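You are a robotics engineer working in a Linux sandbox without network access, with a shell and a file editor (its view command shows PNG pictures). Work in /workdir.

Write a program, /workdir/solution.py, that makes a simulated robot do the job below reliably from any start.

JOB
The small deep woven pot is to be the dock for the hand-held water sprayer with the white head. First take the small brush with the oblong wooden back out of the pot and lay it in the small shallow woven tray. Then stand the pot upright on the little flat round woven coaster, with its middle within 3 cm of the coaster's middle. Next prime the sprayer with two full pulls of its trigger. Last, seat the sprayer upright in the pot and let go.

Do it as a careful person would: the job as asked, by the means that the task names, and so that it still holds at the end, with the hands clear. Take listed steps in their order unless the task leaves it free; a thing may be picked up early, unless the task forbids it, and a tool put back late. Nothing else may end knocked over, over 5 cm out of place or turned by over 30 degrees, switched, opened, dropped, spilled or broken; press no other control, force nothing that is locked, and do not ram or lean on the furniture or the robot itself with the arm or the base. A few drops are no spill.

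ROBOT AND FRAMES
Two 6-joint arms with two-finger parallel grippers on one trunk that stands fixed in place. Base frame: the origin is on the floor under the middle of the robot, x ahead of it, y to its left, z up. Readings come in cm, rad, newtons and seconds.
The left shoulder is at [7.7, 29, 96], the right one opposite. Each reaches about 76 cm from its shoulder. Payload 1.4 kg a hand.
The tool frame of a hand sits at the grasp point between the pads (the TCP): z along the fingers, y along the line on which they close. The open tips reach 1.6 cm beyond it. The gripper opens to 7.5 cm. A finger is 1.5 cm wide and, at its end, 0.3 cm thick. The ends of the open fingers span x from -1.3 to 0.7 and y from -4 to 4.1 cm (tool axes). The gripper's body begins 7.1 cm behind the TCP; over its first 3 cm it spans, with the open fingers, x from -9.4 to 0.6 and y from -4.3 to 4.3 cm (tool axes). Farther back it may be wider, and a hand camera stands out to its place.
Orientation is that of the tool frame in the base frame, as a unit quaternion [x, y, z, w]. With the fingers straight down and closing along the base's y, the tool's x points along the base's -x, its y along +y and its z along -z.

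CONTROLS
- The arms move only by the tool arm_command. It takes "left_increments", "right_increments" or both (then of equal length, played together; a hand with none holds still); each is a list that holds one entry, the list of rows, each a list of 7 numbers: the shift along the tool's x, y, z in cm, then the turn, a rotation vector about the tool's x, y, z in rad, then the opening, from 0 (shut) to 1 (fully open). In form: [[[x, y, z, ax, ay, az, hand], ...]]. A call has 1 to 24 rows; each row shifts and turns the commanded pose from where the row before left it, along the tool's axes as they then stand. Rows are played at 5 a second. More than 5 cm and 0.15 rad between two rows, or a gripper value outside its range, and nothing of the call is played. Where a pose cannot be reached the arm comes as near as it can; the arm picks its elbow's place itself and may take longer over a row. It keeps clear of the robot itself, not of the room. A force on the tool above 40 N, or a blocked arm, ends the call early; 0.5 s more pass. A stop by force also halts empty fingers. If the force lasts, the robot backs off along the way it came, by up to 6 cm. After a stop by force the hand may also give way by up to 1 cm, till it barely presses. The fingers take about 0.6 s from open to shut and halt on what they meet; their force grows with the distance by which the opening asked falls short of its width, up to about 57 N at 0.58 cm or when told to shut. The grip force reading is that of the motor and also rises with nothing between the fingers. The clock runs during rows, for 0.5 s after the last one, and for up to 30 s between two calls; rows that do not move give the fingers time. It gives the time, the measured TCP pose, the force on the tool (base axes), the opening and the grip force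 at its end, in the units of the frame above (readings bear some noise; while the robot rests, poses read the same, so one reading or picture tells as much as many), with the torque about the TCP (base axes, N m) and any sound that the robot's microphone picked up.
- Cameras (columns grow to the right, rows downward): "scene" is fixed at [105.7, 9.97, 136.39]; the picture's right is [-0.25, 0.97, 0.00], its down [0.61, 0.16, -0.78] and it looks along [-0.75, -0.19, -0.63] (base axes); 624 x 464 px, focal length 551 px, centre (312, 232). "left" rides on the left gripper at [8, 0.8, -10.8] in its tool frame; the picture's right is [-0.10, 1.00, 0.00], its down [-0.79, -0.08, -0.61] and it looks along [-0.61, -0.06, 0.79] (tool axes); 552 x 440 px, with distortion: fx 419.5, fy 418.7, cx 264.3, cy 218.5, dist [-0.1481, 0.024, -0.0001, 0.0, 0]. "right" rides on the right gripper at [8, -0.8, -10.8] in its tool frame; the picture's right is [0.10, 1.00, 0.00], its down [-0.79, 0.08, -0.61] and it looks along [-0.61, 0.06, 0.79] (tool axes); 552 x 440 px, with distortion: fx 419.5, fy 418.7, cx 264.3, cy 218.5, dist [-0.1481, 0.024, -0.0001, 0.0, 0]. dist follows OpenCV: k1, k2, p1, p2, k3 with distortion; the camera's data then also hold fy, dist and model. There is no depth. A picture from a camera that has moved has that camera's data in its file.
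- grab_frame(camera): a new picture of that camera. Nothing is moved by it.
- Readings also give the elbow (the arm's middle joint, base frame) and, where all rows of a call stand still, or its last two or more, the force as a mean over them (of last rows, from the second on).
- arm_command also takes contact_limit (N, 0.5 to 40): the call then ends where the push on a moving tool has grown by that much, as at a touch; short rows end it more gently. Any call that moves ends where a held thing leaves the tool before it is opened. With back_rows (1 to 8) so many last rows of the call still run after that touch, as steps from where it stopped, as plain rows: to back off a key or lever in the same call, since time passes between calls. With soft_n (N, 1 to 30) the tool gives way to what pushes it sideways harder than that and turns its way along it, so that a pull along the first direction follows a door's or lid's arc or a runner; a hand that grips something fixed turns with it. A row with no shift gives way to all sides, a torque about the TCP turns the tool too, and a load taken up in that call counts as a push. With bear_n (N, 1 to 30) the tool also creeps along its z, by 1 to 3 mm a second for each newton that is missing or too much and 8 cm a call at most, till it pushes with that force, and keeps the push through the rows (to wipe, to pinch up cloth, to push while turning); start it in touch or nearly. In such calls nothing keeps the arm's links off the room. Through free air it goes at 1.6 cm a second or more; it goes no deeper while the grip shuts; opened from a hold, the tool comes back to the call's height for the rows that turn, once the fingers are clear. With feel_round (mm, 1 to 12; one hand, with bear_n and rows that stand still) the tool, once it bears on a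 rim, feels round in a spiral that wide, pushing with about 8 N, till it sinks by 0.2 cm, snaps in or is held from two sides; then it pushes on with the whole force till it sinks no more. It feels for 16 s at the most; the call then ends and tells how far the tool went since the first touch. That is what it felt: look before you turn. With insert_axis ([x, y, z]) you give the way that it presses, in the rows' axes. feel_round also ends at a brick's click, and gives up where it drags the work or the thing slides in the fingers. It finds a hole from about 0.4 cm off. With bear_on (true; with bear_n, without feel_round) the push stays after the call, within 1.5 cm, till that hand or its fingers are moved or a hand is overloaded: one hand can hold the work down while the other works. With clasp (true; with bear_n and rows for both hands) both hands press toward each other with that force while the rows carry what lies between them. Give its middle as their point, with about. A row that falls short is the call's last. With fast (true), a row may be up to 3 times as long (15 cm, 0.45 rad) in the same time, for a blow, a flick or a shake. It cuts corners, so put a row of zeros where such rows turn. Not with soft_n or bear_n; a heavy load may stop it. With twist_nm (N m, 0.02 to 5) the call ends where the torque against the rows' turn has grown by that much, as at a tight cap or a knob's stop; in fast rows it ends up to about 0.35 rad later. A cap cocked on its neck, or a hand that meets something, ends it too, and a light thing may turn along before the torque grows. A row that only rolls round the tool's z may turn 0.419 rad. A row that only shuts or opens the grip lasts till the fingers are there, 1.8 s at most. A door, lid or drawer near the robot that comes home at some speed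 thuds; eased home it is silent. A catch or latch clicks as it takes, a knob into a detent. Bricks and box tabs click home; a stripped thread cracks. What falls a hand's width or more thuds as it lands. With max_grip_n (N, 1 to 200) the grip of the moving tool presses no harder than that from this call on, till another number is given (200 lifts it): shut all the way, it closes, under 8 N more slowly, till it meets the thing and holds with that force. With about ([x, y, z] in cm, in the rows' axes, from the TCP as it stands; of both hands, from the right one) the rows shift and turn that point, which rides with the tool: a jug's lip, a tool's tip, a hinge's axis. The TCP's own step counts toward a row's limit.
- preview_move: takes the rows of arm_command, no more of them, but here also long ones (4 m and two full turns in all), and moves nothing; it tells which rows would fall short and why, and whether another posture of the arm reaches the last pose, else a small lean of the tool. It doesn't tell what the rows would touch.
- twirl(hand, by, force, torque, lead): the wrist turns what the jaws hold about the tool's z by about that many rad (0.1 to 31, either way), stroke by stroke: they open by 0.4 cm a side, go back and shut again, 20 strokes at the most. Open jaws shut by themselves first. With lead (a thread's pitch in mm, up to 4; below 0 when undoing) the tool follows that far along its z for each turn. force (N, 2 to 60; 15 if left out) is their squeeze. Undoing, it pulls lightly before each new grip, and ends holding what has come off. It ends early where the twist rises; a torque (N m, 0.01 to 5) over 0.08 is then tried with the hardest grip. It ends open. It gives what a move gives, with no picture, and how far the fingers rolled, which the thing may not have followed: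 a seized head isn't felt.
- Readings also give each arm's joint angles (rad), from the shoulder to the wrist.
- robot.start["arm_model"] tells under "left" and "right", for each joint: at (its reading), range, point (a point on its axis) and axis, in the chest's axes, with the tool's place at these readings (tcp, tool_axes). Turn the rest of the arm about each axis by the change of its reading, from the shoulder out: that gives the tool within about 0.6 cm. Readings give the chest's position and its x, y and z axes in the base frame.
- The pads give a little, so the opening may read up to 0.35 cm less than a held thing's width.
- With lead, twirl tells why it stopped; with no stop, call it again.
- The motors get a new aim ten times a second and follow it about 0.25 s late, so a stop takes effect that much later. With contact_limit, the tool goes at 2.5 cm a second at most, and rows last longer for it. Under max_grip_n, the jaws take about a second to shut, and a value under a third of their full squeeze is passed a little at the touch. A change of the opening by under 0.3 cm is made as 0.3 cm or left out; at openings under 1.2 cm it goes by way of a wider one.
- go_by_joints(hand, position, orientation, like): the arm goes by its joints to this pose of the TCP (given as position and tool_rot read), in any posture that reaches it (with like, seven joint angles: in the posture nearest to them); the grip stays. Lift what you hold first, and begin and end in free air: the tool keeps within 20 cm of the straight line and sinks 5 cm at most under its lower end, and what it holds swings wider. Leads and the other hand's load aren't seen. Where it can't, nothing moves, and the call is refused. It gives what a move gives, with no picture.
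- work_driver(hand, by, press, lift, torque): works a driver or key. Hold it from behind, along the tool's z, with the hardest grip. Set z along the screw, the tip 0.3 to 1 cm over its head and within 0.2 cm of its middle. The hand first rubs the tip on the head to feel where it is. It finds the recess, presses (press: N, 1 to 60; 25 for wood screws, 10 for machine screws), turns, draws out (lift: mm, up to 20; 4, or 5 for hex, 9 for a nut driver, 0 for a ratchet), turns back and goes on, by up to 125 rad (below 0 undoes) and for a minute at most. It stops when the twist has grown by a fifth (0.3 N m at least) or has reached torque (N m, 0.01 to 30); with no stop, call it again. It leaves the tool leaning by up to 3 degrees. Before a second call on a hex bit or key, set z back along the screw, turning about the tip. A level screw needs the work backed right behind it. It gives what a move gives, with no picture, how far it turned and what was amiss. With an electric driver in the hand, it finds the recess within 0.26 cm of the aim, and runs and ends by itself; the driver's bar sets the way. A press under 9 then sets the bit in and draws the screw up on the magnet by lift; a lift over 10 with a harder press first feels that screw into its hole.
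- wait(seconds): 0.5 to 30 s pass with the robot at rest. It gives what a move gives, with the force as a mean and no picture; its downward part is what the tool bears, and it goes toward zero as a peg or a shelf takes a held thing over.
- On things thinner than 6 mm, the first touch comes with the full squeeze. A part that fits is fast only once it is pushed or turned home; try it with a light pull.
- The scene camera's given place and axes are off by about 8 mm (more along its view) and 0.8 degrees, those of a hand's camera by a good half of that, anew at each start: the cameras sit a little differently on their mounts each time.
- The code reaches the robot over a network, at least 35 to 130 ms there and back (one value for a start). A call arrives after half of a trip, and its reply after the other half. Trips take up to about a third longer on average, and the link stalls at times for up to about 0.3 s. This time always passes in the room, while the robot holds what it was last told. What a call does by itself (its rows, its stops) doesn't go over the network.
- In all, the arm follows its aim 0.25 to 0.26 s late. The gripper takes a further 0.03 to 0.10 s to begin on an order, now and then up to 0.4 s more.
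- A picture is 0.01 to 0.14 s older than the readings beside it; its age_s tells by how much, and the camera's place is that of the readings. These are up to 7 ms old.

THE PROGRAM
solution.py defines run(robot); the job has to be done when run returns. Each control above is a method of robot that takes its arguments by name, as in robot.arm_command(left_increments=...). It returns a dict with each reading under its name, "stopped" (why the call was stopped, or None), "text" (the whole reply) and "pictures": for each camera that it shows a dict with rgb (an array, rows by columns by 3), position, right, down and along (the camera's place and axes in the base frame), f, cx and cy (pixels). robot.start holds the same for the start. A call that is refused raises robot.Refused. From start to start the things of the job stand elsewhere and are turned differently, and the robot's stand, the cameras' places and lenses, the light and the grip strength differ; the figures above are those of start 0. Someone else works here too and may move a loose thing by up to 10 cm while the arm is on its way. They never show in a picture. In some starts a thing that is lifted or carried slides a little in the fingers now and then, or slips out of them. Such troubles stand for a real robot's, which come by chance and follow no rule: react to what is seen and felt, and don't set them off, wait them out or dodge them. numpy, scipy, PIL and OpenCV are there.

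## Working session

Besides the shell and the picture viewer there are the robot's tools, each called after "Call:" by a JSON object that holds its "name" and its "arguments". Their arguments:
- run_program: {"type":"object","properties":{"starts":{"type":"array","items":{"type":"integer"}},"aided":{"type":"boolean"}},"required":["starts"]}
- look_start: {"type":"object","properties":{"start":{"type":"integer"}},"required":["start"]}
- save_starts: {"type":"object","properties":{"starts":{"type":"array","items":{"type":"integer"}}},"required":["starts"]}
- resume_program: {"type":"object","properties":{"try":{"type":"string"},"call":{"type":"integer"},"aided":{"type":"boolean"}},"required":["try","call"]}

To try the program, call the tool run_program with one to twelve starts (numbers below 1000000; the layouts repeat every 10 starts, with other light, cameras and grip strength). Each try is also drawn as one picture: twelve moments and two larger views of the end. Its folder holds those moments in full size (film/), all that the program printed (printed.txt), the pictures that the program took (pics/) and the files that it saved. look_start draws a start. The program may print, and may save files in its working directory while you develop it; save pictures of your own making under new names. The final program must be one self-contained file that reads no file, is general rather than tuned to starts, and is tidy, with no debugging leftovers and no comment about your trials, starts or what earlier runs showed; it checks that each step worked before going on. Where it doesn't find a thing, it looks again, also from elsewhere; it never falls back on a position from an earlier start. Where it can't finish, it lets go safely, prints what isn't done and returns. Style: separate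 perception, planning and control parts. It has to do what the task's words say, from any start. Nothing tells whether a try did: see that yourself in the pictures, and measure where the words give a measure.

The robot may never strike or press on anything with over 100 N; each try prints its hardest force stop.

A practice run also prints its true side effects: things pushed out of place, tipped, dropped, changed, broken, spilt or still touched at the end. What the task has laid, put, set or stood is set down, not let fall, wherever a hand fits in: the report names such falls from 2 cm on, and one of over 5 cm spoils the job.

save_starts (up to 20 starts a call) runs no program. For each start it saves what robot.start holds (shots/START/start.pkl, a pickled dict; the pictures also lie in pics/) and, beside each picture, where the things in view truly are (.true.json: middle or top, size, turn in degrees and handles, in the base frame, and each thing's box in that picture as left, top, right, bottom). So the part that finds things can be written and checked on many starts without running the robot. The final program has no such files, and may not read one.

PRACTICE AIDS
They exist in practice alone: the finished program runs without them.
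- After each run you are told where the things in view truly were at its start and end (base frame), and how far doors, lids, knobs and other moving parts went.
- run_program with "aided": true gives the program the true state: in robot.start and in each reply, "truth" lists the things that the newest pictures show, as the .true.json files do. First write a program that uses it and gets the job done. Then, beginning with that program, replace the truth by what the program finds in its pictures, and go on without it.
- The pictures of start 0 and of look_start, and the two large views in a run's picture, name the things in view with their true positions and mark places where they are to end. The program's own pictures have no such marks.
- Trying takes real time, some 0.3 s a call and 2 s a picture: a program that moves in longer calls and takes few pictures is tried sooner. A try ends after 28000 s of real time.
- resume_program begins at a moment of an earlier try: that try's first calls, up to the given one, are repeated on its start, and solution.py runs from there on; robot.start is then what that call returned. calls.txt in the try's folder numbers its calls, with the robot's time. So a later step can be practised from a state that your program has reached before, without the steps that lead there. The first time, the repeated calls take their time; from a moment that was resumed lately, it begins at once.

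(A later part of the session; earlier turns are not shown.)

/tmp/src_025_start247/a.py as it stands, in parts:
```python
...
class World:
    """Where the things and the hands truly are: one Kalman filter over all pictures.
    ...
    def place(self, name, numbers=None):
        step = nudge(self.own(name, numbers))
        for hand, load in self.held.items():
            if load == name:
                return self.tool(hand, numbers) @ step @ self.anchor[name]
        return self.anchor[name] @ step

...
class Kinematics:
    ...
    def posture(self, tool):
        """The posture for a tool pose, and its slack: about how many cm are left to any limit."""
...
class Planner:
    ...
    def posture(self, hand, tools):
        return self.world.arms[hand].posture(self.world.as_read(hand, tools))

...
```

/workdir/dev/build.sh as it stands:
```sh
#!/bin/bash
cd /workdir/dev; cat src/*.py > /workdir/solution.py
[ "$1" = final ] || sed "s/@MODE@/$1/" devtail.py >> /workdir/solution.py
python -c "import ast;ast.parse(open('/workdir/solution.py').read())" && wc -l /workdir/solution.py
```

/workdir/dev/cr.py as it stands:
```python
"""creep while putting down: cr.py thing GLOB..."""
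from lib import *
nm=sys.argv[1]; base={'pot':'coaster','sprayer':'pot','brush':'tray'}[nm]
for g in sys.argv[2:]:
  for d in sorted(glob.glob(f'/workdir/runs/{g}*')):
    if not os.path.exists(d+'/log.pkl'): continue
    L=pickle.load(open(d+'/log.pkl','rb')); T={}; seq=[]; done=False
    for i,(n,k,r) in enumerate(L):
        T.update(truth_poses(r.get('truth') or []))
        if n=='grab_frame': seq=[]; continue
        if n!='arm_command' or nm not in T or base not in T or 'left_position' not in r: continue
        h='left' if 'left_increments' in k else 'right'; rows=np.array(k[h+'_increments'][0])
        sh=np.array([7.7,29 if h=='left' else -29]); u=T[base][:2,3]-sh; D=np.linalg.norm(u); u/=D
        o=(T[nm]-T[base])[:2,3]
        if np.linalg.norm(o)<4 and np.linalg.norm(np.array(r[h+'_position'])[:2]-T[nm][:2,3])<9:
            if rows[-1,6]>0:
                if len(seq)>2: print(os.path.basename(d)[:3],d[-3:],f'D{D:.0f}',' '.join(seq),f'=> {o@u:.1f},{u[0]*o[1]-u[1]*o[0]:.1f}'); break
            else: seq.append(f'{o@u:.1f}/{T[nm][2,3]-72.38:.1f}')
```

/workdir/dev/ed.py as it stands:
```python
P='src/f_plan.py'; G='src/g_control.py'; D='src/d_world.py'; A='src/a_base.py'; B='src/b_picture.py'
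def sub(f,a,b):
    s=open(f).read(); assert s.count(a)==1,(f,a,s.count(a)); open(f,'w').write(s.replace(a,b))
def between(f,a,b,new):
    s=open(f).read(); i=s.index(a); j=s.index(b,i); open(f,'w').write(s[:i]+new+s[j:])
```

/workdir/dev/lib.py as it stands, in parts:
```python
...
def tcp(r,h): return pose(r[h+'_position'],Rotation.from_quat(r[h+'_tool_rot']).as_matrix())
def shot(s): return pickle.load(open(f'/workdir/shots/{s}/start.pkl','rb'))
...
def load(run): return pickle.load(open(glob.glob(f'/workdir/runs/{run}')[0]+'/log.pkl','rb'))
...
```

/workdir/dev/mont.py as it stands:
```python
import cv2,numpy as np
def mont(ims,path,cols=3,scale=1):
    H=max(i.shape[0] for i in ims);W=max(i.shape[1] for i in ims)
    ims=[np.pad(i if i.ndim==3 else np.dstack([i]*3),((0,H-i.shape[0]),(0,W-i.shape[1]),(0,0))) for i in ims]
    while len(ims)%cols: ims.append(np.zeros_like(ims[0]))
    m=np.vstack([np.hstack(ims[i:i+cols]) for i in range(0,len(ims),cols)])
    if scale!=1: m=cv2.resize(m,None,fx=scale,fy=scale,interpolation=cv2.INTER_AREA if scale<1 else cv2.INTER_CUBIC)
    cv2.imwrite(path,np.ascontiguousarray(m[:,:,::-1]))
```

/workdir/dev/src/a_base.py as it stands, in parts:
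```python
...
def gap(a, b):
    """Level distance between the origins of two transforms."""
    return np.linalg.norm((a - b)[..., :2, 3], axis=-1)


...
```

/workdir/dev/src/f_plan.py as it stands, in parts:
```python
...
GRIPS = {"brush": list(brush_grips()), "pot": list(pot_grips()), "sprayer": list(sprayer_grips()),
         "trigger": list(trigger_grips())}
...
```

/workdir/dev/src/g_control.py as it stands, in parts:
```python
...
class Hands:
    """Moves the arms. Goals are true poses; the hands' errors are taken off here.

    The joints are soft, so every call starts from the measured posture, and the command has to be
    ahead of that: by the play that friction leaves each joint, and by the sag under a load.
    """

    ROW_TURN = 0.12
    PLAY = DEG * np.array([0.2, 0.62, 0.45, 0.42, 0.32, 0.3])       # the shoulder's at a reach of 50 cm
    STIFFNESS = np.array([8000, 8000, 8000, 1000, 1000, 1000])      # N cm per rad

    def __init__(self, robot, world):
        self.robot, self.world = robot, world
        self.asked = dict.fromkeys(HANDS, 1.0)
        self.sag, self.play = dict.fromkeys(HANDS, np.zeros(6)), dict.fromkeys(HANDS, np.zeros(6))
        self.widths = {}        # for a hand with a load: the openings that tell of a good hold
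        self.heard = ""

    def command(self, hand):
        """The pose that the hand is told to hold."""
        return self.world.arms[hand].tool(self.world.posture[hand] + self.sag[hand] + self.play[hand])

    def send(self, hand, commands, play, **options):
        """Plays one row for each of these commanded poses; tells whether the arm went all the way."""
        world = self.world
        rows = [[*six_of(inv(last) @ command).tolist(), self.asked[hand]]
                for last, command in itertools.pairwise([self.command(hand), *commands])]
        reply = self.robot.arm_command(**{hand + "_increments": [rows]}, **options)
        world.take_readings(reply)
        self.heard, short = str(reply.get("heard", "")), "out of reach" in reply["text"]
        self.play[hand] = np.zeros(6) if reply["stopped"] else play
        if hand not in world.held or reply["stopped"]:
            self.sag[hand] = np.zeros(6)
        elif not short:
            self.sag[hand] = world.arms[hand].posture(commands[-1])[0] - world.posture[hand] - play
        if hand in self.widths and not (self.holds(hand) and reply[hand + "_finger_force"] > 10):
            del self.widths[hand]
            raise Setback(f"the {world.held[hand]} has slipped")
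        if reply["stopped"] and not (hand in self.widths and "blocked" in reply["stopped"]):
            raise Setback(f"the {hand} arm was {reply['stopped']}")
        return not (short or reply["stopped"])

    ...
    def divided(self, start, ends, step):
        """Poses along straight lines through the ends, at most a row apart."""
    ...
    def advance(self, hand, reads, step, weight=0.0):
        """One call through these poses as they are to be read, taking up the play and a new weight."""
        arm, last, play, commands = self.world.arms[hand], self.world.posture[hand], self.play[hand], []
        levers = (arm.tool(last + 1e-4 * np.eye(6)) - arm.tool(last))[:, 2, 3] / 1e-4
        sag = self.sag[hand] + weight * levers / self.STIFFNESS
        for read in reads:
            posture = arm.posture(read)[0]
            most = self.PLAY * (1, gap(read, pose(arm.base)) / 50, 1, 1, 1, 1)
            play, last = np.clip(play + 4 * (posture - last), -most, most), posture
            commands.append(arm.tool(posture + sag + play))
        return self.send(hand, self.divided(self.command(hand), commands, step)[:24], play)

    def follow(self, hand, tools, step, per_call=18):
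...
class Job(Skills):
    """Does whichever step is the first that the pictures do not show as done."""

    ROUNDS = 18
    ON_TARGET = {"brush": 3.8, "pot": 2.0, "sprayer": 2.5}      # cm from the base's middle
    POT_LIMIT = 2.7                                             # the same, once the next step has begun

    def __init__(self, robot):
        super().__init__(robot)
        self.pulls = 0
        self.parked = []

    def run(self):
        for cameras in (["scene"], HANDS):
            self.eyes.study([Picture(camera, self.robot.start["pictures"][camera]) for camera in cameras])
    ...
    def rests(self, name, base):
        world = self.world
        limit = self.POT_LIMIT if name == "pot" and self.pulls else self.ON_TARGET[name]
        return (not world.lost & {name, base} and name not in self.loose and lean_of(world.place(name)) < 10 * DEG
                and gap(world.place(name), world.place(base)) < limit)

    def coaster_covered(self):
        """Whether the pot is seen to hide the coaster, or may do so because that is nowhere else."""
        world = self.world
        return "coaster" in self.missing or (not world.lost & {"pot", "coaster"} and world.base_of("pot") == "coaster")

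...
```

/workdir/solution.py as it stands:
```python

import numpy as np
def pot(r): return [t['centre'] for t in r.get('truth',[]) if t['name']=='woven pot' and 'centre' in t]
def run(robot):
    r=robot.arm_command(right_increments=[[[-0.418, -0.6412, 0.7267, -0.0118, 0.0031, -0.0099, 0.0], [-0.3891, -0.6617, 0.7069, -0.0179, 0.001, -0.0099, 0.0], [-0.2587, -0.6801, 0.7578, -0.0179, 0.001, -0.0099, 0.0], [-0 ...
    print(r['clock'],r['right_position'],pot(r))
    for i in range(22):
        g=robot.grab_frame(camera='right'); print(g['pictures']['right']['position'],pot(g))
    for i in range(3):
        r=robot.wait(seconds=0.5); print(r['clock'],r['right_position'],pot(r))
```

```bash
cd /workdir/dev; python - <<'E' 2>&1 | tail
from lib import *
L=load('025_start247'); rows=np.round(L[55][1]['right_increments'][0],4).tolist()
open('/workdir/solution.py','w').write(f'''
import numpy as np
def pot(r): return np.array([t['centre'] for t in r.get('truth',[]) if t['name']=='woven pot' and 'centre' in t][0])
def run(robot):
    R=np.array({rows})
    def go(name,rows):
        r=robot.arm_command(right_increments=[np.array(rows).tolist()]); a=pot(r); w=robot.wait(seconds=1.0)
        print(name,r['right_position'],'elbow',r['right_joint angles'][3],'read moves',np.round(np.array(w['right_position'])-r['right_position'],1),'truth moves',np.round(pot(w)-a,1))
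    back=-R[::-1]
    for k in (2,3,1):
        go(f'out x{{k}}',np.repeat(R/k,k,0))
        go('back',np.repeat(back/3,3,0))
    go('out + 2 still',np.vstack([R,np.zeros((2,7))]))
    go('back',np.repeat(back/3,3,0))
    go('out x3',np.repeat(R/3,3,0))
    for k in (1,2,4):
        go(f'small back {{k}}',np.repeat(back[:1]*1.5/k,k,0))
        go(f'small out {{k}}',np.repeat(R[-1:]*1.5/k,k,0))
''')
E
```

```text
(no output)
```

Call:
{"name": "resume_program", "arguments": {"try": "025_start247", "call": 54, "aided": true}}

```text
start 247: the program ran to its end; ended at 121 s after 30 calls; force stops 0; side effects: woven pot is still touched; picture: runs/027_start247/film.png
truly, at the start (base frame, cm): small bristle brush middle [52.0, -3.9, 74.1], turned -90.0 degrees; small woven tray middle [44.3, -23.5, 73.1], turned 112.0 degrees; woven pot middle [52.0, -3.9, 75.0], turned -90.0 degrees; woven coaster middle [72.4, 0.2, 72.2], turned -27.0 degrees; trigger of the sprayer middle [65.0, 16.0, 89.1], turned to -0.0 degrees (shut 0.0, open 20.0); water sprayer middle [65.0, 12.1, 79.8], turned -90.0 degrees; woven pot top [52.0, -3.9, 72.3], turned -90.0 degrees; spray head of the water sprayer middle [65.0, 13.8, 83.1], turned -90.0 degrees; whole vine middle [50.1, 41.3, 72.4]
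truly, at the end (base frame, cm): small bristle brush middle [44.3, -23.6, 74.1], turned -130.0 degrees; small woven tray middle [44.3, -23.5, 73.1], turned 112.0 degrees; woven pot middle [72.5, 0.4, 79.2], turned -57.0 degrees; woven coaster middle [72.4, 0.2, 72.2], turned -27.0 degrees; trigger of the sprayer middle [65.0, 16.0, 89.1], turned to -0.0 degrees (shut 0.0, open 20.0); water sprayer middle [65.0, 12.1, 79.8], turned -90.0 degrees; woven pot top [72.6, 0.5, 76.6], turned -57.0 degrees; spray head of the water sprayer middle [65.0, 13.8, 83.1], turned -90.0 degrees; peeled vine middle [35.6, 47.6, 72.1]; whole vine middle [50.1, 41.3, 72.4]; whole vine middle [51.2, 42.0, 72.4]; whole vine middle [41.3, 56.3, 72.4]; whole vine middle [51.1, 50.9, 72.4]; blank plywood tag middle [107.0, 1.0, 72.1], turned 90.0 degrees; long whole vine middle [35.3, 67.5, 72.2]; whole vine middle [45.0, 66.3, 72.7]
truly, parts that move: trigger of the sprayer turns from 0 (shut) to 20 (open) degrees: -0 at the start, -0 to -0 on the way, -0 at the end
out x2 [67.81, 4.12, 81.92] elbow 0.525 read moves [0.2 0.1 0.6] truth moves [0.3 0.1 1. ]
back [63.68, 3.16, 80.96] elbow 1.105 read moves [-0.  0. -0.] truth moves [0. 0. 0.]
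out x3 [67.9, 4.25, 82.25] elbow 0.531 read moves [-0.1 -0.  -0.2] truth moves [0. 0. 0.]
back [63.64, 3.09, 80.86] elbow 1.121 read moves [-0.  0. -0.] truth moves [0. 0. 0.]
out x1 [68.11, 4.19, 82.59] elbow 0.531 read moves [-0.1 -0.   0.1] truth moves [0.6 0.3 1.9]
back [63.62, 3.04, 80.94] elbow 1.117 read moves [-0.  0. -0.] truth moves [0. 0. 0.]
out + 2 still [67.91, 4.08, 82.57] elbow 0.55 read moves [0. 0. 0.] truth moves [0. 0. 0.]
back [63.68, 3.03, 80.93] elbow 1.103 read moves [-0.  0. -0.] truth moves [0. 0. 0.]
out x3 [67.76, 4.02, 81.81] elbow 0.529 read moves [0.2 0.1 0.6] truth moves [0.4 0.2 0.9]
small back 1 [66.0, 3.24, 80.11] elbow 0.794 read moves [0.3 0.2 0.9] truth moves [-0.6 -0.2 -0.8]
small out 1 [68.46, 4.38, 83.93] elbow 0.49 read moves [-0.4 -0.2 -1.1] truth moves [0.2 0.1 0.6]
small back 2 [66.5, 3.54, 81.87] elbow 0.798 read moves [-0.1 -0.  -0.2] truth moves [-0.7 -0.3 -1.3]
small out 2 [67.99, 4.11, 82.74] elbow 0.539 read moves [-0.5 -0.2 -1.2] truth moves [-0.1 -0.1 -0.3]
small back 4 [66.15, 3.31, 80.79] elbow 0.822 read moves [-0.  0. -0.] truth moves [0. 0. 0.]
small out 4 [67.81, 3.93, 82.17] elbow 0.543 read moves [0.2 0.1 0.5] truth moves [0.1 0.1 0.4]
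```

```bash
cd /workdir; ls runs/024_start256/pics | grep png | tr '\n' ' ' | cut -c1-700; python - <<'E' 2>&1 | tail
import cv2,numpy as np,glob,os
d='/workdir/runs/024_start256/pics/'
fs=[f for f in sorted(glob.glob(d+'*.png')) if 48<=int(os.path.basename(f)[:3])<=80][:12]
ims=[cv2.putText(cv2.resize(cv2.imread(f),(368,294)),os.path.basename(f),(5,20),0,.6,(0,255,255),2) for f in fs]
while len(ims)%4: ims.append(ims[0]*0)
cv2.imwrite('/workdir/view/a.png',np.vstack([np.hstack(ims[i:i+4]) for i in range(0,len(ims),4)]))
E
```

```text
000_left.png 000_right.png 000_scene.png 001_scene.png 008_scene.png 009_right.png 011_right.png 013_right.png 026_scene.png 027_right.png 028_left.png 042_right.png 043_scene.png 044_scene.png 049_scene.png 050_right.png 052_right.png 054_right.png 055_scene.png 056_right.png 059_scene.png 060_left.png 061_right.png 065_scene.png 066_right.png 068_right.png 070_right.png 081_scene.png 082_right.png 083_left.png 096_right.png 097_scene.png 098_scene.png 106_scene.png 107_left.png 109_left.png 111_left.png 124_scene.png 132_scene.png 133_right.png 135_right.png 137_right.png 151_scene.png 152_right.png 153_left.png 165_right.png 166_scene.png 170_scene.png 
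```

View /workdir/view/a.png

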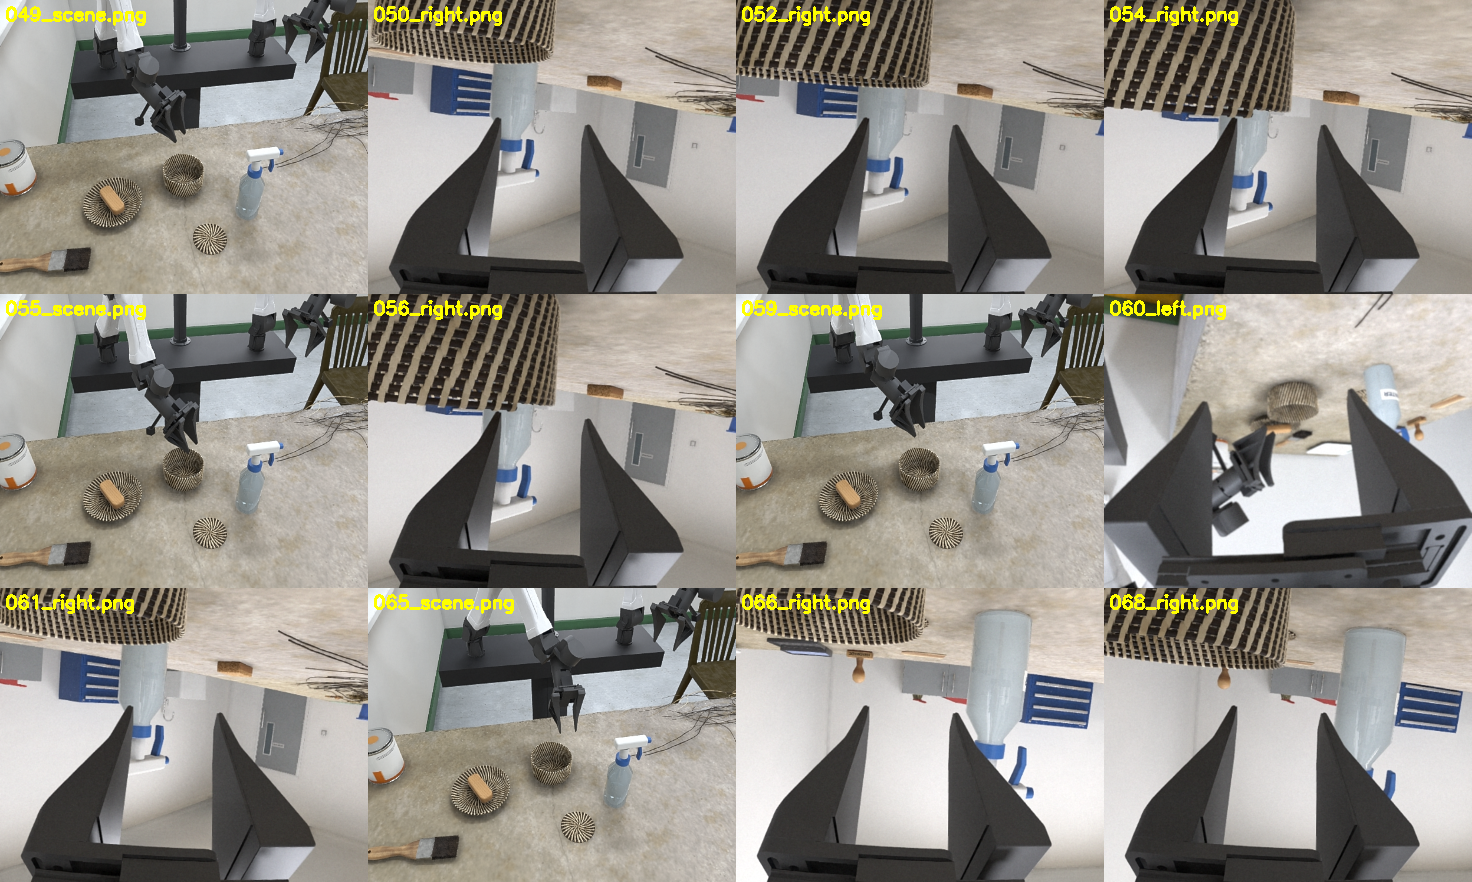

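```bash
cd /workdir/dev; python - <<'E' 2>&1 | tail
from lib import *
w=World(shot(7)); a=w.arms['right']; print(a.straight,a.links,a.limits[2])
L=load('025_start247'); r=L[55][2]; print(a.posture(tcp(r,'right')), r['right_joint angles'])
E
python - <<'E' 2>&1 | tail
from ed import *
sub(G,'''    ROW_TURN = 0.12
''','''    ROW_TURN = 0.12
    STRETCHED = 0.8                                                 # bend of the elbow under which the arm swings
''')
sub(G,'''        return self.send(hand, self.divided(self.command(hand), commands, step)[:24], play)
''','''        commands = self.divided(self.command(hand), commands, step)
        if min(last[2], self.world.posture[hand][2]) < arm.straight + self.STRETCHED:
            commands += 3 * commands[-1:]
        return self.send(hand, commands[:24], play)
''')
sub(G,'''        """One call through these poses as they are to be read, taking up the play and a new weight."""
''','''        """One call through these poses as they are to be read, taking up the play and a new weight.

        A stretched arm is given time to stop swinging, since the readings don't show all of that.
        """
''')
sub(G,'''    POT_LIMIT = 2.7                                             # the same, once the next step has begun
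''','''    POT_LIMIT = 2.8                                             # will do after a correction, or once it is passed
''')
sub(G,'''        self.parked = []
''','''        self.parked = []
        self.limits = dict(self.ON_TARGET)
''')
sub(G,'''        limit = self.POT_LIMIT if name == "pot" and self.pulls else self.ON_TARGET[name]
''','')
sub(G,"gap(world.place(name), world.place(base)) < limit)","gap(world.place(name), world.place(base)) < self.limits[name])")
sub(G,'''        world = self.world
        if name == "pot" and "sprayer" in world.anchor''','''        world = self.world
        if name == "pot" and self.coaster_covered():
            self.limits["pot"] = self.POT_LIMIT
        if name == "pot" and "sprayer" in world.anchor''')
sub(G,'''        world = self.world
        choices = self.planner.choices("sprayer", GRIPS["trigger"])
''','''        world, self.limits["pot"] = self.world, self.POT_LIMIT
        choices = self.planner.choices("sprayer", GRIPS["trigger"])
''')
E
grep -n -A14 "class Job" src/g_control.py
```

```text
0.2401358294330065 [26.4  25.22  7.39] [0.24 3.05]
(array([ 0.43,  1.4 ,  0.51,  0.21, -0.4 , -0.19]), np.float64(0.4559541785669765)) [0.424, 1.401, 0.0, 0.51, 0.209, 1.173, -0.194]
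329:class Job(Skills):
330-    """Does whichever step is the first that the pictures do not show as done."""
331-
332-    ROUNDS = 18
333-    ON_TARGET = {"brush": 3.8, "pot": 2.0, "sprayer": 2.5}      # cm from the base's middle
334-    POT_LIMIT = 2.8                                             # will do after a correction, or once it is passed
335-
336-    def __init__(self, robot):
337-        super().__init__(robot)
338-        self.pulls = 0
339-        self.parked = []
340-        self.limits = dict(self.ON_TARGET)
341-
342-    def run(self):
343-        for cameras in (["scene"], HANDS):
```

```bash
cd /workdir/dev; python - <<'E' 2>&1 | tail
from ed import *
sub(G,"STRETCHED = 0.8  ","STRETCHED = 0.7  ")
sub(G,"# will do after a correction, or once it is passed","# the same, after a try to better it or once priming has begun")
sub(G,'''    ON_TARGET = {"brush": 3.8, "pot": 2.0, "sprayer": 2.5}      # cm from the base's middle
    POT_LIMIT = 2.8                                             # the same, after a try to better it or once priming has begun
''','''    ON_TARGET = {"brush": 3.8, "pot": 2.0, "sprayer": 2.5}      # cm from the base's middle
    POT_LIMIT = 2.8     # will do for the pot after one try to better it, or once priming has begun
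''')
sub(G,'''        world, self.limits["pot"] = self.world, self.POT_LIMIT
''','''        world = self.world
        self.limits["pot"] = self.POT_LIMIT
''')
E
./build.sh
```

```text
1578 /workdir/solution.py
```

Call:
{"name": "run_program", "arguments": {"starts": [207,213,217,247,263,266,267,276,277,287], "aided": true}}

```text
start 207: the program ran to its end; ended at 197 s after 132 calls; force stops 0; side effects: none; picture: runs/028_start207/film.png
truly, at the start (base frame, cm): small bristle brush middle [52.0, -3.9, 74.1], turned -90.0 degrees; small woven tray middle [44.3, -23.5, 73.1], turned 112.0 degrees; woven pot middle [52.0, -3.9, 75.0], turned -90.0 degrees; woven coaster middle [72.4, 0.2, 72.2], turned -28.0 degrees; trigger of the sprayer middle [65.0, 16.0, 89.1], turned to -0.0 degrees (shut 0.0, open 20.0); water sprayer middle [65.0, 12.1, 79.8], turned -90.0 degrees; woven pot top [52.0, -3.9, 72.3], turned -90.0 degrees; spray head of the water sprayer middle [65.0, 13.8, 83.1], turned -90.0 degrees
truly, at the end (base frame, cm): small bristle brush middle [44.3, -23.4, 74.1], turned -120.0 degrees; small woven tray middle [44.3, -23.5, 73.1], turned 112.0 degrees; woven pot middle [71.8, 0.2, 75.3], turned -92.0 degrees; trigger of the sprayer middle [73.7, 4.0, 89.9], turned to -0.0 degrees (shut 0.0, open 20.0); water sprayer middle [72.5, 0.2, 80.6], turned -108.0 degrees; peeled vine middle [35.6, 47.5, 72.1]; whole vine middle [50.1, 41.3, 72.4]; whole vine middle [51.2, 42.0, 72.4]; lid middle [51.0, -59.0, 83.9], turned -90.0 degrees; whole vine middle [41.3, 56.3, 72.4]; whole vine middle [51.2, 50.9, 72.4]; wood varnish tin middle [51.0, -59.0, 77.8], turned -90.0 degrees; long whole vine middle [35.3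, 67.5, 72.2]; whole vine middle [45.0, 66.3, 72.7]
truly, parts that move: trigger of the sprayer turns from 0 (shut) to 20 (open) degrees: -0 at the start, -0 to 20 on the way, -0 at the end
The job is done.

start 213: the program ran to its end; ended at 183 s after 133 calls; force stops 0; side effects: none; picture: runs/028_start213/film.png
truly, at the start (base frame, cm): small bristle brush middle [48.0, -9.0, 74.1], turned -90.0 degrees; small woven tray middle [50.3, -29.3, 73.1], turned -66.0 degrees; woven pot middle [48.0, -9.0, 75.0], turned -90.0 degrees; woven coaster middle [69.9, -5.9, 72.2], turned -134.0 degrees; trigger of the sprayer middle [61.0, 10.9, 89.1], turned to -0.0 degrees (shut 0.0, open 20.0); water sprayer middle [61.0, 7.0, 79.8], turned -90.0 degrees; woven pot top [48.0, -9.0, 72.3], turned -90.0 degrees; spray head of the water sprayer middle [61.0, 8.7, 83.1], turned -90.0 degrees
truly, at the end (base frame, cm): small bristle brush middle [50.9, -29.3, 74.1], turned -139.0 degrees; small woven tray middle [50.3, -29.3, 73.1], turned -66.0 degrees; woven pot middle [70.9, -5.5, 75.3], turned -107.0 degrees; woven coaster middle [69.9, -5.9, 72.2], turned -134.0 degrees; trigger of the sprayer middle [73.7, -2.0, 89.9], turned to -0.0 degrees (shut 0.0, open 20.0); water sprayer middle [72.0, -5.6, 80.6], turned -116.0 degrees; peeled vine middle [35.6, 47.5, 72.1]; whole vine middle [50.1, 41.3, 72.4]; whole vine middle [51.2, 42.0, 72.4]; lid middle [51.0, -59.0, 83.9], turned -90.0 degrees; whole vine middle [41.3, 56.3, 72.4]; whole vine middle [51.2, 50.9, 72.4]; wood varnish tin middle [51.0, -59.0, 77.8], turned -90.0 degrees; long whole vine middle [35.3, 67.5, 72.2]; whole vine middle [45.0, 66.3, 72.7]; paint brush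 middle [67.0, -47.0, 72.8], turned 85.0 degrees
truly, parts that move: trigger of the sprayer turns from 0 (shut) to 20 (open) degrees: -0 at the start, -0 to 20 on the way, -0 at the end
The job is done.

start 217: the program ran to its end; ended at 204 s after 139 calls; force stops 0; side effects: none; picture: runs/028_start217/film.png
truly, at the start (base frame, cm): small bristle brush middle [52.0, -3.9, 74.1], turned -90.0 degrees; small woven tray middle [44.3, -23.5, 73.1], turned 112.0 degrees; woven pot middle [52.0, -3.9, 75.0], turned -90.0 degrees; woven coaster middle [72.4, 0.2, 72.2], turned -28.0 degrees; trigger of the sprayer middle [65.0, 16.0, 89.1], turned to -0.0 degrees (shut 0.0, open 20.0); water sprayer middle [65.0, 12.1, 79.8], turned -90.0 degrees; woven pot top [52.0, -3.9, 72.3], turned -90.0 degrees; spray head of the water sprayer middle [65.0, 13.8, 83.1], turned -90.0 degrees
truly, at the end (base frame, cm): small bristle brush middle [44.7, -23.4, 74.1], turned -129.0 degrees; small woven tray middle [44.3, -23.5, 73.1], turned 112.0 degrees; woven pot middle [71.8, 0.3, 75.3], turned -57.0 degrees; trigger of the sprayer middle [73.7, 4.5, 89.9], turned to -0.0 degrees (shut 0.0, open 20.0); water sprayer middle [72.5, 0.8, 80.6], turned -108.0 degrees; woven pot top [71.8, 0.3, 72.7], turned -57.0 degrees; peeled vine middle [35.6, 47.5, 72.1]; whole vine middle [50.1, 41.3, 72.4]; whole vine middle [51.2, 42.0, 72.4]; whole vine middle [41.3, 56.3, 72.4]; lid middle [51.0, -59.0, 83.9], turned -90.0 degrees; whole vine middle [51.2, 50.9, 72.4]; wood varnish tin middle [51.0, -59.0, 77.8], turned -90.0 degrees; long whole vine middle [35.3, 67.5, 72.2]; whole vine middle [45.0, 66.3, 72.7]
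truly, parts that move: trigger of the sprayer turns from 0 (shut) to 20 (open) degrees: -0 at the start, -0 to 20 on the way, -0 at the end
The job is done.

start 247: the program ran to its end; ended at 195 s after 134 calls; force stops 0; side effects: none; picture: runs/028_start247/film.png
truly, at the start (base frame, cm): small bristle brush middle [52.0, -3.9, 74.1], turned -90.0 degrees; small woven tray middle [44.3, -23.5, 73.1], turned 112.0 degrees; woven pot middle [52.0, -3.9, 75.0], turned -90.0 degrees; woven coaster middle [72.4, 0.2, 72.2], turned -27.0 degrees; trigger of the sprayer middle [65.0, 16.0, 89.1], turned to -0.0 degrees (shut 0.0, open 20.0); water sprayer middle [65.0, 12.1, 79.8], turned -90.0 degrees; woven pot top [52.0, -3.9, 72.3], turned -90.0 degrees; spray head of the water sprayer middle [65.0, 13.8, 83.1], turned -90.0 degrees; whole vine middle [50.1, 41.3, 72.4]
truly, at the end (base frame, cm): small bristle brush middle [44.3, -23.6, 74.1], turned -130.0 degrees; small woven tray middle [44.3, -23.5, 73.1], turned 112.0 degrees; woven pot middle [73.1, 0.2, 75.3], turned -56.0 degrees; woven coaster middle [72.5, 0.2, 72.2], turned -27.0 degrees; trigger of the sprayer middle [75.3, 4.5, 89.9], turned to -0.0 degrees (shut 0.0, open 20.0); water sprayer middle [74.0, 0.7, 80.6], turned -109.0 degrees; peeled vine middle [35.6, 47.6, 72.1]; whole vine middle [50.1, 41.3, 72.4]; whole vine middle [51.2, 42.0, 72.4]; lid middle [51.0, -59.0, 83.9], turned -90.0 degrees; whole vine middle [41.3, 56.3, 72.4]; whole vine middle [51.1, 50.9, 72.4]; wood varnish tin middle [51.0, -59.0, 77.8], turned -90.0 degrees; long whole vine middle [35.3, 67.5, 72.2]; whole vine middle [45.0, 66.3, 72.7]
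truly, parts that move: trigger of the sprayer turns from 0 (shut) to 20 (open) degrees: -0 at the start, -0 to 20 on the way, -0 at the end
The job is done.

start 263: the program ran to its end; ended at 266 s after 195 calls; force stops 0; side effects: none; picture: runs/028_start263/film.png
truly, at the start (base frame, cm): small bristle brush middle [48.0, -9.0, 74.1], turned -90.0 degrees; small woven tray middle [50.3, -29.3, 73.1], turned -66.0 degrees; woven pot middle [48.0, -9.0, 75.0], turned -90.0 degrees; woven coaster middle [69.9, -5.9, 72.2], turned -134.0 degrees; trigger of the sprayer middle [61.0, 10.9, 89.1], turned to -0.0 degrees (shut 0.0, open 20.0); water sprayer middle [61.0, 7.0, 79.8], turned -90.0 degrees; woven pot top [48.0, -9.0, 72.3], turned -90.0 degrees; spray head of the water sprayer middle [61.0, 8.7, 83.1], turned -90.0 degrees
truly, at the end (base frame, cm): small bristle brush middle [50.4, -29.4, 74.2], turned -139.0 degrees; small woven tray middle [50.3, -29.3, 73.1], turned -66.0 degrees; woven pot middle [70.2, -5.8, 75.3], turned -106.0 degrees; trigger of the sprayer middle [74.2, -2.4, 89.9], turned to -0.0 degrees (shut 0.0, open 20.0); water sprayer middle [71.5, -5.3, 80.6], turned -134.0 degrees; whole vine middle [50.1, 41.3, 72.4]; whole vine middle [51.2, 42.0, 72.4]; lid middle [51.0, -59.0, 83.9], turned -90.0 degrees; whole vine middle [51.2, 50.9, 72.4]; wood varnish tin middle [51.0, -59.0, 77.8], turned -90.0 degrees; long whole vine middle [35.3, 67.5, 72.2]; paint brush middle [67.0, -47.0, 72.8], turned 85.0 degrees
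truly, parts that move: trigger of the sprayer turns from 0 (shut) to 20 (open) degrees: -0 at the start, -0 to 20 on the way, -0 at the end
Trying to lay the brush in the tray: the brush has slipped
Trying to seat the sprayer in the pot: the sprayer has slipped
Trying to seat the sprayer in the pot: the sprayer has slipped
The job is done.

start 266: the program ran to its end; ended at 201 s after 136 calls; force stops 0; side effects: none; picture: runs/028_start266/film.png
truly, at the start (base frame, cm): small bristle brush middle [54.6, -9.0, 74.1], turned -90.0 degrees; small woven tray middle [59.3, -30.2, 73.1], turned -170.0 degrees; woven pot middle [54.6, -9.0, 75.0], turned -90.0 degrees; woven coaster middle [74.1, -5.2, 72.2], turned -151.0 degrees; trigger of the sprayer middle [67.6, 10.9, 89.1], turned to -0.0 degrees (shut 0.0, open 20.0); water sprayer middle [67.6, 7.0, 79.8], turned -90.0 degrees; woven pot top [54.6, -9.0, 72.3], turned -90.0 degrees; spray head of the water sprayer middle [67.6, 8.7, 83.1], turned -90.0 degrees
truly, at the end (base frame, cm): small bristle brush middle [59.5, -29.9, 74.1], turned -148.0 degrees; small woven tray middle [59.3, -30.2, 73.1], turned -170.0 degrees; woven pot middle [74.0, -5.5, 75.3], turned -70.0 degrees; trigger of the sprayer middle [76.8, -0.9, 89.9], turned to -0.0 degrees (shut 0.0, open 20.0); water sprayer middle [75.5, -4.7, 80.6], turned -108.0 degrees; whole vine middle [45.1, 41.3, 72.4]; whole vine middle [46.2, 42.0, 72.4]; lid middle [46.0, -59.0, 83.9], turned -90.0 degrees; whole vine middle [46.2, 50.9, 72.4]; wood varnish tin middle [46.0, -59.0, 77.8], turned -90.0 degrees; long whole vine middle [30.3, 67.5, 72.2]
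truly, parts that move: trigger of the sprayer turns from 0 (shut) to 20 (open) degrees: -0 at the start, -0 to 20 on the way, -0 at the end
The job is done.

start 267: the program ran to its end; ended at 193 s after 131 calls; force stops 0; side effects: none; picture: runs/028_start267/film.png
truly, at the start (base frame, cm): small bristle brush middle [52.0, -3.9, 74.1], turned -90.0 degrees; small woven tray middle [44.3, -23.5, 73.1], turned 112.0 degrees; woven pot middle [52.0, -3.9, 75.0], turned -90.0 degrees; woven coaster middle [72.4, 0.2, 72.2], turned -28.0 degrees; trigger of the sprayer middle [65.0, 16.0, 89.1], turned to -0.0 degrees (shut 0.0, open 20.0); water sprayer middle [65.0, 12.1, 79.8], turned -90.0 degrees; woven pot top [52.0, -3.9, 72.3], turned -90.0 degrees; spray head of the water sprayer middle [65.0, 13.8, 83.1], turned -90.0 degrees
truly, at the end (base frame, cm): small bristle brush middle [44.7, -23.5, 74.1], turned -129.0 degrees; small woven tray middle [44.3, -23.5, 73.1], turned 112.0 degrees; woven pot middle [70.8, 0.4, 75.3], turned -81.0 degrees; woven coaster middle [72.4, 0.2, 72.2], turned -28.0 degrees; trigger of the sprayer middle [73.1, 4.5, 89.9], turned to -0.0 degrees (shut 0.0, open 20.0); water sprayer middle [71.8, 0.7, 80.6], turned -109.0 degrees; peeled vine middle [35.6, 47.5, 72.1]; whole vine middle [50.1, 41.3, 72.4]; whole vine middle [51.2, 42.0, 72.4]; lid middle [51.0, -59.0, 83.9], turned -90.0 degrees; whole vine middle [41.3, 56.3, 72.4]; whole vine middle [51.2, 50.9, 72.4]; wood varnish tin middle [51.0, -59.0, 77.8], turned -90.0 degrees; long whole vine middle [35.3, 67.5, 72.2]; whole vine middle [45.0, 66.3, 72.7]
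truly, parts that move: trigger of the sprayer turns from 0 (shut) to 20 (open) degrees: -0 at the start, -0 to 20 on the way, -0 at the end
The job is done.

start 276: the program ran to its end; ended at 201 s after 135 calls; force stops 0; side effects: none; picture: runs/028_start276/film.png
truly, at the start (base frame, cm): small bristle brush middle [54.6, -9.0, 74.1], turned -90.0 degrees; small woven tray middle [59.3, -30.2, 73.1], turned -170.0 degrees; woven pot middle [54.6, -9.0, 75.0], turned -90.0 degrees; woven coaster middle [74.1, -5.2, 72.2], turned -151.0 degrees; trigger of the sprayer middle [67.6, 10.9, 89.1], turned to -0.0 degrees (shut 0.0, open 20.0); water sprayer middle [67.6, 7.0, 79.8], turned -90.0 degrees; woven pot top [54.6, -9.0, 72.3], turned -90.0 degrees; spray head of the water sprayer middle [67.6, 8.7, 83.1], turned -90.0 degrees
truly, at the end (base frame, cm): small bristle brush middle [60.0, -30.2, 74.1], turned -151.0 degrees; small woven tray middle [59.3, -30.2, 73.1], turned -170.0 degrees; woven pot middle [74.0, -5.8, 75.3], turned -69.0 degrees; woven coaster middle [74.1, -5.2, 72.2], turned -150.0 degrees; trigger of the sprayer middle [76.9, -2.0, 89.9], turned to -0.0 degrees (shut 0.0, open 20.0); water sprayer middle [75.0, -5.5, 80.6], turned -119.0 degrees; peeled vine middle [30.6, 47.5, 72.1]; whole vine middle [45.1, 41.3, 72.4]; whole vine middle [46.2, 42.0, 72.4]; lid middle [46.0, -59.0, 83.9], turned -90.0 degrees; whole vine middle [46.2, 50.9, 72.4]; wood varnish tin middle [46.0, -59.0, 77.8], turned -90.0 degrees; long whole vine middle [30.3, 67.5, 72.2]
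truly, parts that move: trigger of the sprayer turns from 0 (shut) to 20 (open) degrees: -0 at the start, -0 to 20 on the way, -0 at the end
The job is done.

start 277: the program ran to its end; ended at 337 s after 233 calls; force stops 0; side effects: none; picture: runs/028_start277/film.png
truly, at the start (base frame, cm): small bristle brush middle [52.0, -3.9, 74.1], turned -90.0 degrees; small woven tray middle [44.3, -23.5, 73.1], turned 112.0 degrees; woven pot middle [52.0, -3.9, 75.0], turned -90.0 degrees; woven coaster middle [72.4, 0.2, 72.2], turned -27.0 degrees; trigger of the sprayer middle [65.0, 16.0, 89.1], turned to -0.0 degrees (shut 0.0, open 20.0); water sprayer middle [65.0, 12.1, 79.8], turned -90.0 degrees; woven pot top [52.0, -3.9, 72.3], turned -90.0 degrees; spray head of the water sprayer middle [65.0, 13.8, 83.1], turned -90.0 degrees
truly, at the end (base frame, cm): small bristle brush middle [42.5, -24.7, 74.2], turned -148.0 degrees; small woven tray middle [44.4, -23.4, 73.1], turned 111.0 degrees; woven pot middle [71.9, 0.2, 75.3], turned -97.0 degrees; trigger of the sprayer middle [70.4, 4.3, 89.9], turned to -0.0 degrees (shut 0.0, open 20.0); water sprayer middle [71.8, 0.6, 80.6], turned -69.0 degrees; woven pot top [71.9, 0.2, 72.7], turned -97.0 degrees; peeled vine middle [35.6, 47.6, 72.1]; short piece of vine middle [39.2, 50.3, 72.1]; whole vine middle [50.1, 41.3, 72.4]; whole vine middle [51.2, 42.0, 72.4]; lid middle [51.0, -59.0, 83.9], turned -90.0 degrees; whole vine middle [41.3, 56.3, 72.4]; whole vine middle [51.1, 50.9, 72.4]; wood varnish tin middle [51.0, -59.0, 77.8], turned -90.0 degrees; long whole vine middle [35.3, 67.5, 72.2]; whole vine middle [45.0, 66.3, 72.7]
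truly, parts that move: trigger of the sprayer turns from 0 (shut) to 20 (open) degrees: -0 at the start, -0 to 20 on the way, -0 at the end
Trying to lay the brush in the tray: the brush has slipped
Trying to lay the brush in the tray: the fingers do not get round the brush
The job is done.

start 287: the program ran to its end; ended at 191 s after 131 calls; force stops 0; side effects: none; picture: runs/028_start287/film.png
truly, at the start (base frame, cm): small bristle brush middle [52.0, -3.9, 74.1], turned -90.0 degrees; small woven tray middle [44.3, -23.5, 73.1], turned 112.0 degrees; woven pot middle [52.0, -3.9, 75.0], turned -90.0 degrees; woven coaster middle [72.4, 0.2, 72.2], turned -28.0 degrees; trigger of the sprayer middle [65.0, 16.0, 89.1], turned to -0.0 degrees (shut 0.0, open 20.0); water sprayer middle [65.0, 12.1, 79.8], turned -90.0 degrees; woven pot top [52.0, -3.9, 72.3], turned -90.0 degrees; spray head of the water sprayer middle [65.0, 13.8, 83.1], turned -90.0 degrees
truly, at the end (base frame, cm): small bristle brush middle [44.9, -23.2, 74.1], turned -130.0 degrees; small woven tray middle [44.3, -23.5, 73.1], turned 112.0 degrees; woven pot middle [71.8, 0.6, 75.3], turned -95.0 degrees; trigger of the sprayer middle [74.1, 4.4, 89.9], turned to -0.0 degrees (shut 0.0, open 20.0); water sprayer middle [73.0, 0.6, 80.6], turned -108.0 degrees; whole vine middle [50.1, 41.3, 72.4]; whole vine middle [51.2, 42.0, 72.4]; lid middle [51.0, -59.0, 83.9], turned -90.0 degrees; whole vine middle [41.3, 56.3, 72.4]; whole vine middle [51.2, 50.9, 72.4]; wood varnish tin middle [51.0, -59.0, 77.8], turned -90.0 degrees; long whole vine middle [35.3, 67.5, 72.2]; whole vine middle [45.0, 66.3, 72.7]
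truly, parts that move: trigger of the sprayer turns from 0 (shut) to 20 (open) degrees: -0 at the start, -0 to 20 on the way, -0 at the end
The job is done.
```

```bash
cd /workdir/dev; N=4 python an.py 028 2>&1 | head -11; python cr.py pot 028 2>&1 | tail -10; python hz.py 028 2>&1 | cut -c1-150 | tail -40
```

```text
170
0 0.5 8 dz pct [-0.1 -0.1 -0.1 -0.1 -0.   0.   0. ]
0.5 0.7 8 dz pct [-0.2 -0.2 -0.1 -0.1 -0.  -0.  -0. ]
0.7 0.9 11 dz pct [-0.3 -0.2 -0.1 -0.1 -0.   0.1  0.1]
0.9 1.1 42 dz pct [-0.3 -0.3 -0.2 -0.   0.   0.1  0.1]
1.1 1.4 67 dz pct [-0.2 -0.2 -0.1  0.   0.1  0.2  0.2]
1.4 3 34 dz pct [-0.1 -0.1 -0.   0.   0.1  0.1  0.2]
028_start287 109 sprayer [ 0.2 -0.3 -0.3] elbow 0.99 dq [-0.11 -0.01  0.14] rows 5
028_start277 206 sprayer [ 0.2 -0.3 -0.3] elbow 0.97 dq [-0.11  0.    0.13] rows 5
028_start287 110 sprayer [ 0.1 -0.  -0.3] elbow 1.06 dq [-0.06  0.07 -0.01] rows 5
028_start266 60 pot [-0.1 -0.1 -0.3] elbow 0.78 dq [-0.03  0.06 -0.02] rows 5
028 207 D71 -1.5/-0.2 -1.1/-0.2 -0.6/-0.1 -0.6/-0.2 => -0.5,-0.2
028 213 D66 -0.2/2.9 0.1/0.0 0.6/0.0 0.7/-0.3 1.0/-0.2 1.0/-0.2 => 1.1,0.0
028 217 D71 -1.0/3.1 -1.2/2.4 -0.5/5.0 -0.8/-0.2 -1.2/-0.2 -0.8/-0.2 -0.6/-0.2 => -0.6,0.4
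028 247 D71 -0.7/2.5 -0.6/-0.1 -0.5/0.4 -0.3/0.1 -0.2/-0.2 0.5/-0.2 0.5/-0.2 => 0.5,-0.2
028 263 D66 -0.0/4.1 -0.0/0.6 -0.1/-0.2 0.4/0.0 0.2/-0.1 => 0.3,-0.0
028 266 D71 -0.7/3.2 -0.6/1.1 -0.6/-0.1 -0.3/-0.2 -0.3/-0.2 => -0.2,-0.2
028 267 D71 -2.6/2.4 -2.3/0.5 -2.1/-0.2 -1.8/-0.3 -1.8/-0.3 => -1.5,-0.5
028 276 D71 -1.2/2.6 -0.9/1.2 -0.7/-0.1 -0.3/-0.2 -0.3/-0.2 => -0.3,-0.5
028 277 D71 -0.6/1.1 -0.9/0.3 -0.8/-0.1 -0.5/-0.2 -0.4/-0.2 => -0.4,-0.2
028 287 D71 -1.6/2.4 -1.2/0.8 -1.3/-0.3 -0.8/-0.3 -0.8/-0.3 => -0.7,0.1
028_start207 133 calls
028_start213 134 calls
028_start217 140 calls
028_start247 135 calls 
   53 pot in hand [ 0.1 -0.   0.8] tilt 3->5 o0.45 foot 75.3
028_start263 196 calls 
   16 stopped in row 4 (right hand): the held thing left the tool; the comma 
   16 brush (was held) moved [ 1.   0.6 -2.1] since 15 tilt 1->88 yaw -90.0->-88.0 hand 10 
   131 stopped in row 4 (right hand): the held thing left the tool; the comma 
   131 sprayer (was held) moved [-0.6  0.  -1.6] since 130 tilt 1->0 yaw -88.0->-96.0 hand 19 
   152 stopped in row 4 (right hand): the held thing left the tool; the comma 
   152 sprayer (was held) moved [-1.2  0.4 -1.8] since 151 tilt 1->0 yaw -97.0->-104.0 hand 21
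028_start266 137 calls 
   117 stopped in row 2 (right hand): the arm was blocked; the commanded pose
028_start267 132 calls
028_start276 136 calls 
   90 sprayer moved [-0.1  1.   0. ] since 89 tilt 0->1 yaw -89.0->-89.0 hand 7
028_start277 234 calls 
   16 stopped in row 4 (right hand): the held thing left the tool; the comma 
   16 brush (was held) moved [-1.   1.2 -1.7] since 15 tilt 1->90 yaw -90.0->-100.0 hand 10 
   38 brush moved [-0.9  0.7  1.4] since 37 tilt 91->111 yaw -101.0->-103.0 hand 5 
   38 pot moved [-1.1  0.9  1.7] since 37 tilt 1->24 yaw -89.0->-91.0 hand 5 
   39 brush moved [ 2.2 -2.2  0.2] since 38 tilt 111->107 yaw -103.0->-103.0 hand 5 
   39 pot moved [ 2.  -2.2  0.4] since 38 tilt 24->31 yaw -91.0->-94.0 hand 5 
   40 brush moved [ 1.9 -0.7 -1.8] since 39 tilt 107->78 yaw -103.0->-100.0 hand 12 
   40 pot moved [ 2.2 -0.9 -2.2] since 39 tilt 31->0 yaw -94.0->-89.0 hand 12 
   52 brush moved [-1.7  0.3  1.6] since 51 tilt 78->108 yaw -100.0->-102.0 hand 1 
   52 pot moved [-2.   0.5  2. ] since 51 tilt 0->28 yaw -89.0->-91.0 hand 1 
   54 pot moved [ 0.4  0.2 -1.7] since 53 tilt 22->0 yaw -91.0->-90.0 hand 2 
   60 brush in hand [-0.2  0.1  0.1] tilt 102->95 o3.32 foot 73.9
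028_start287 132 calls
```

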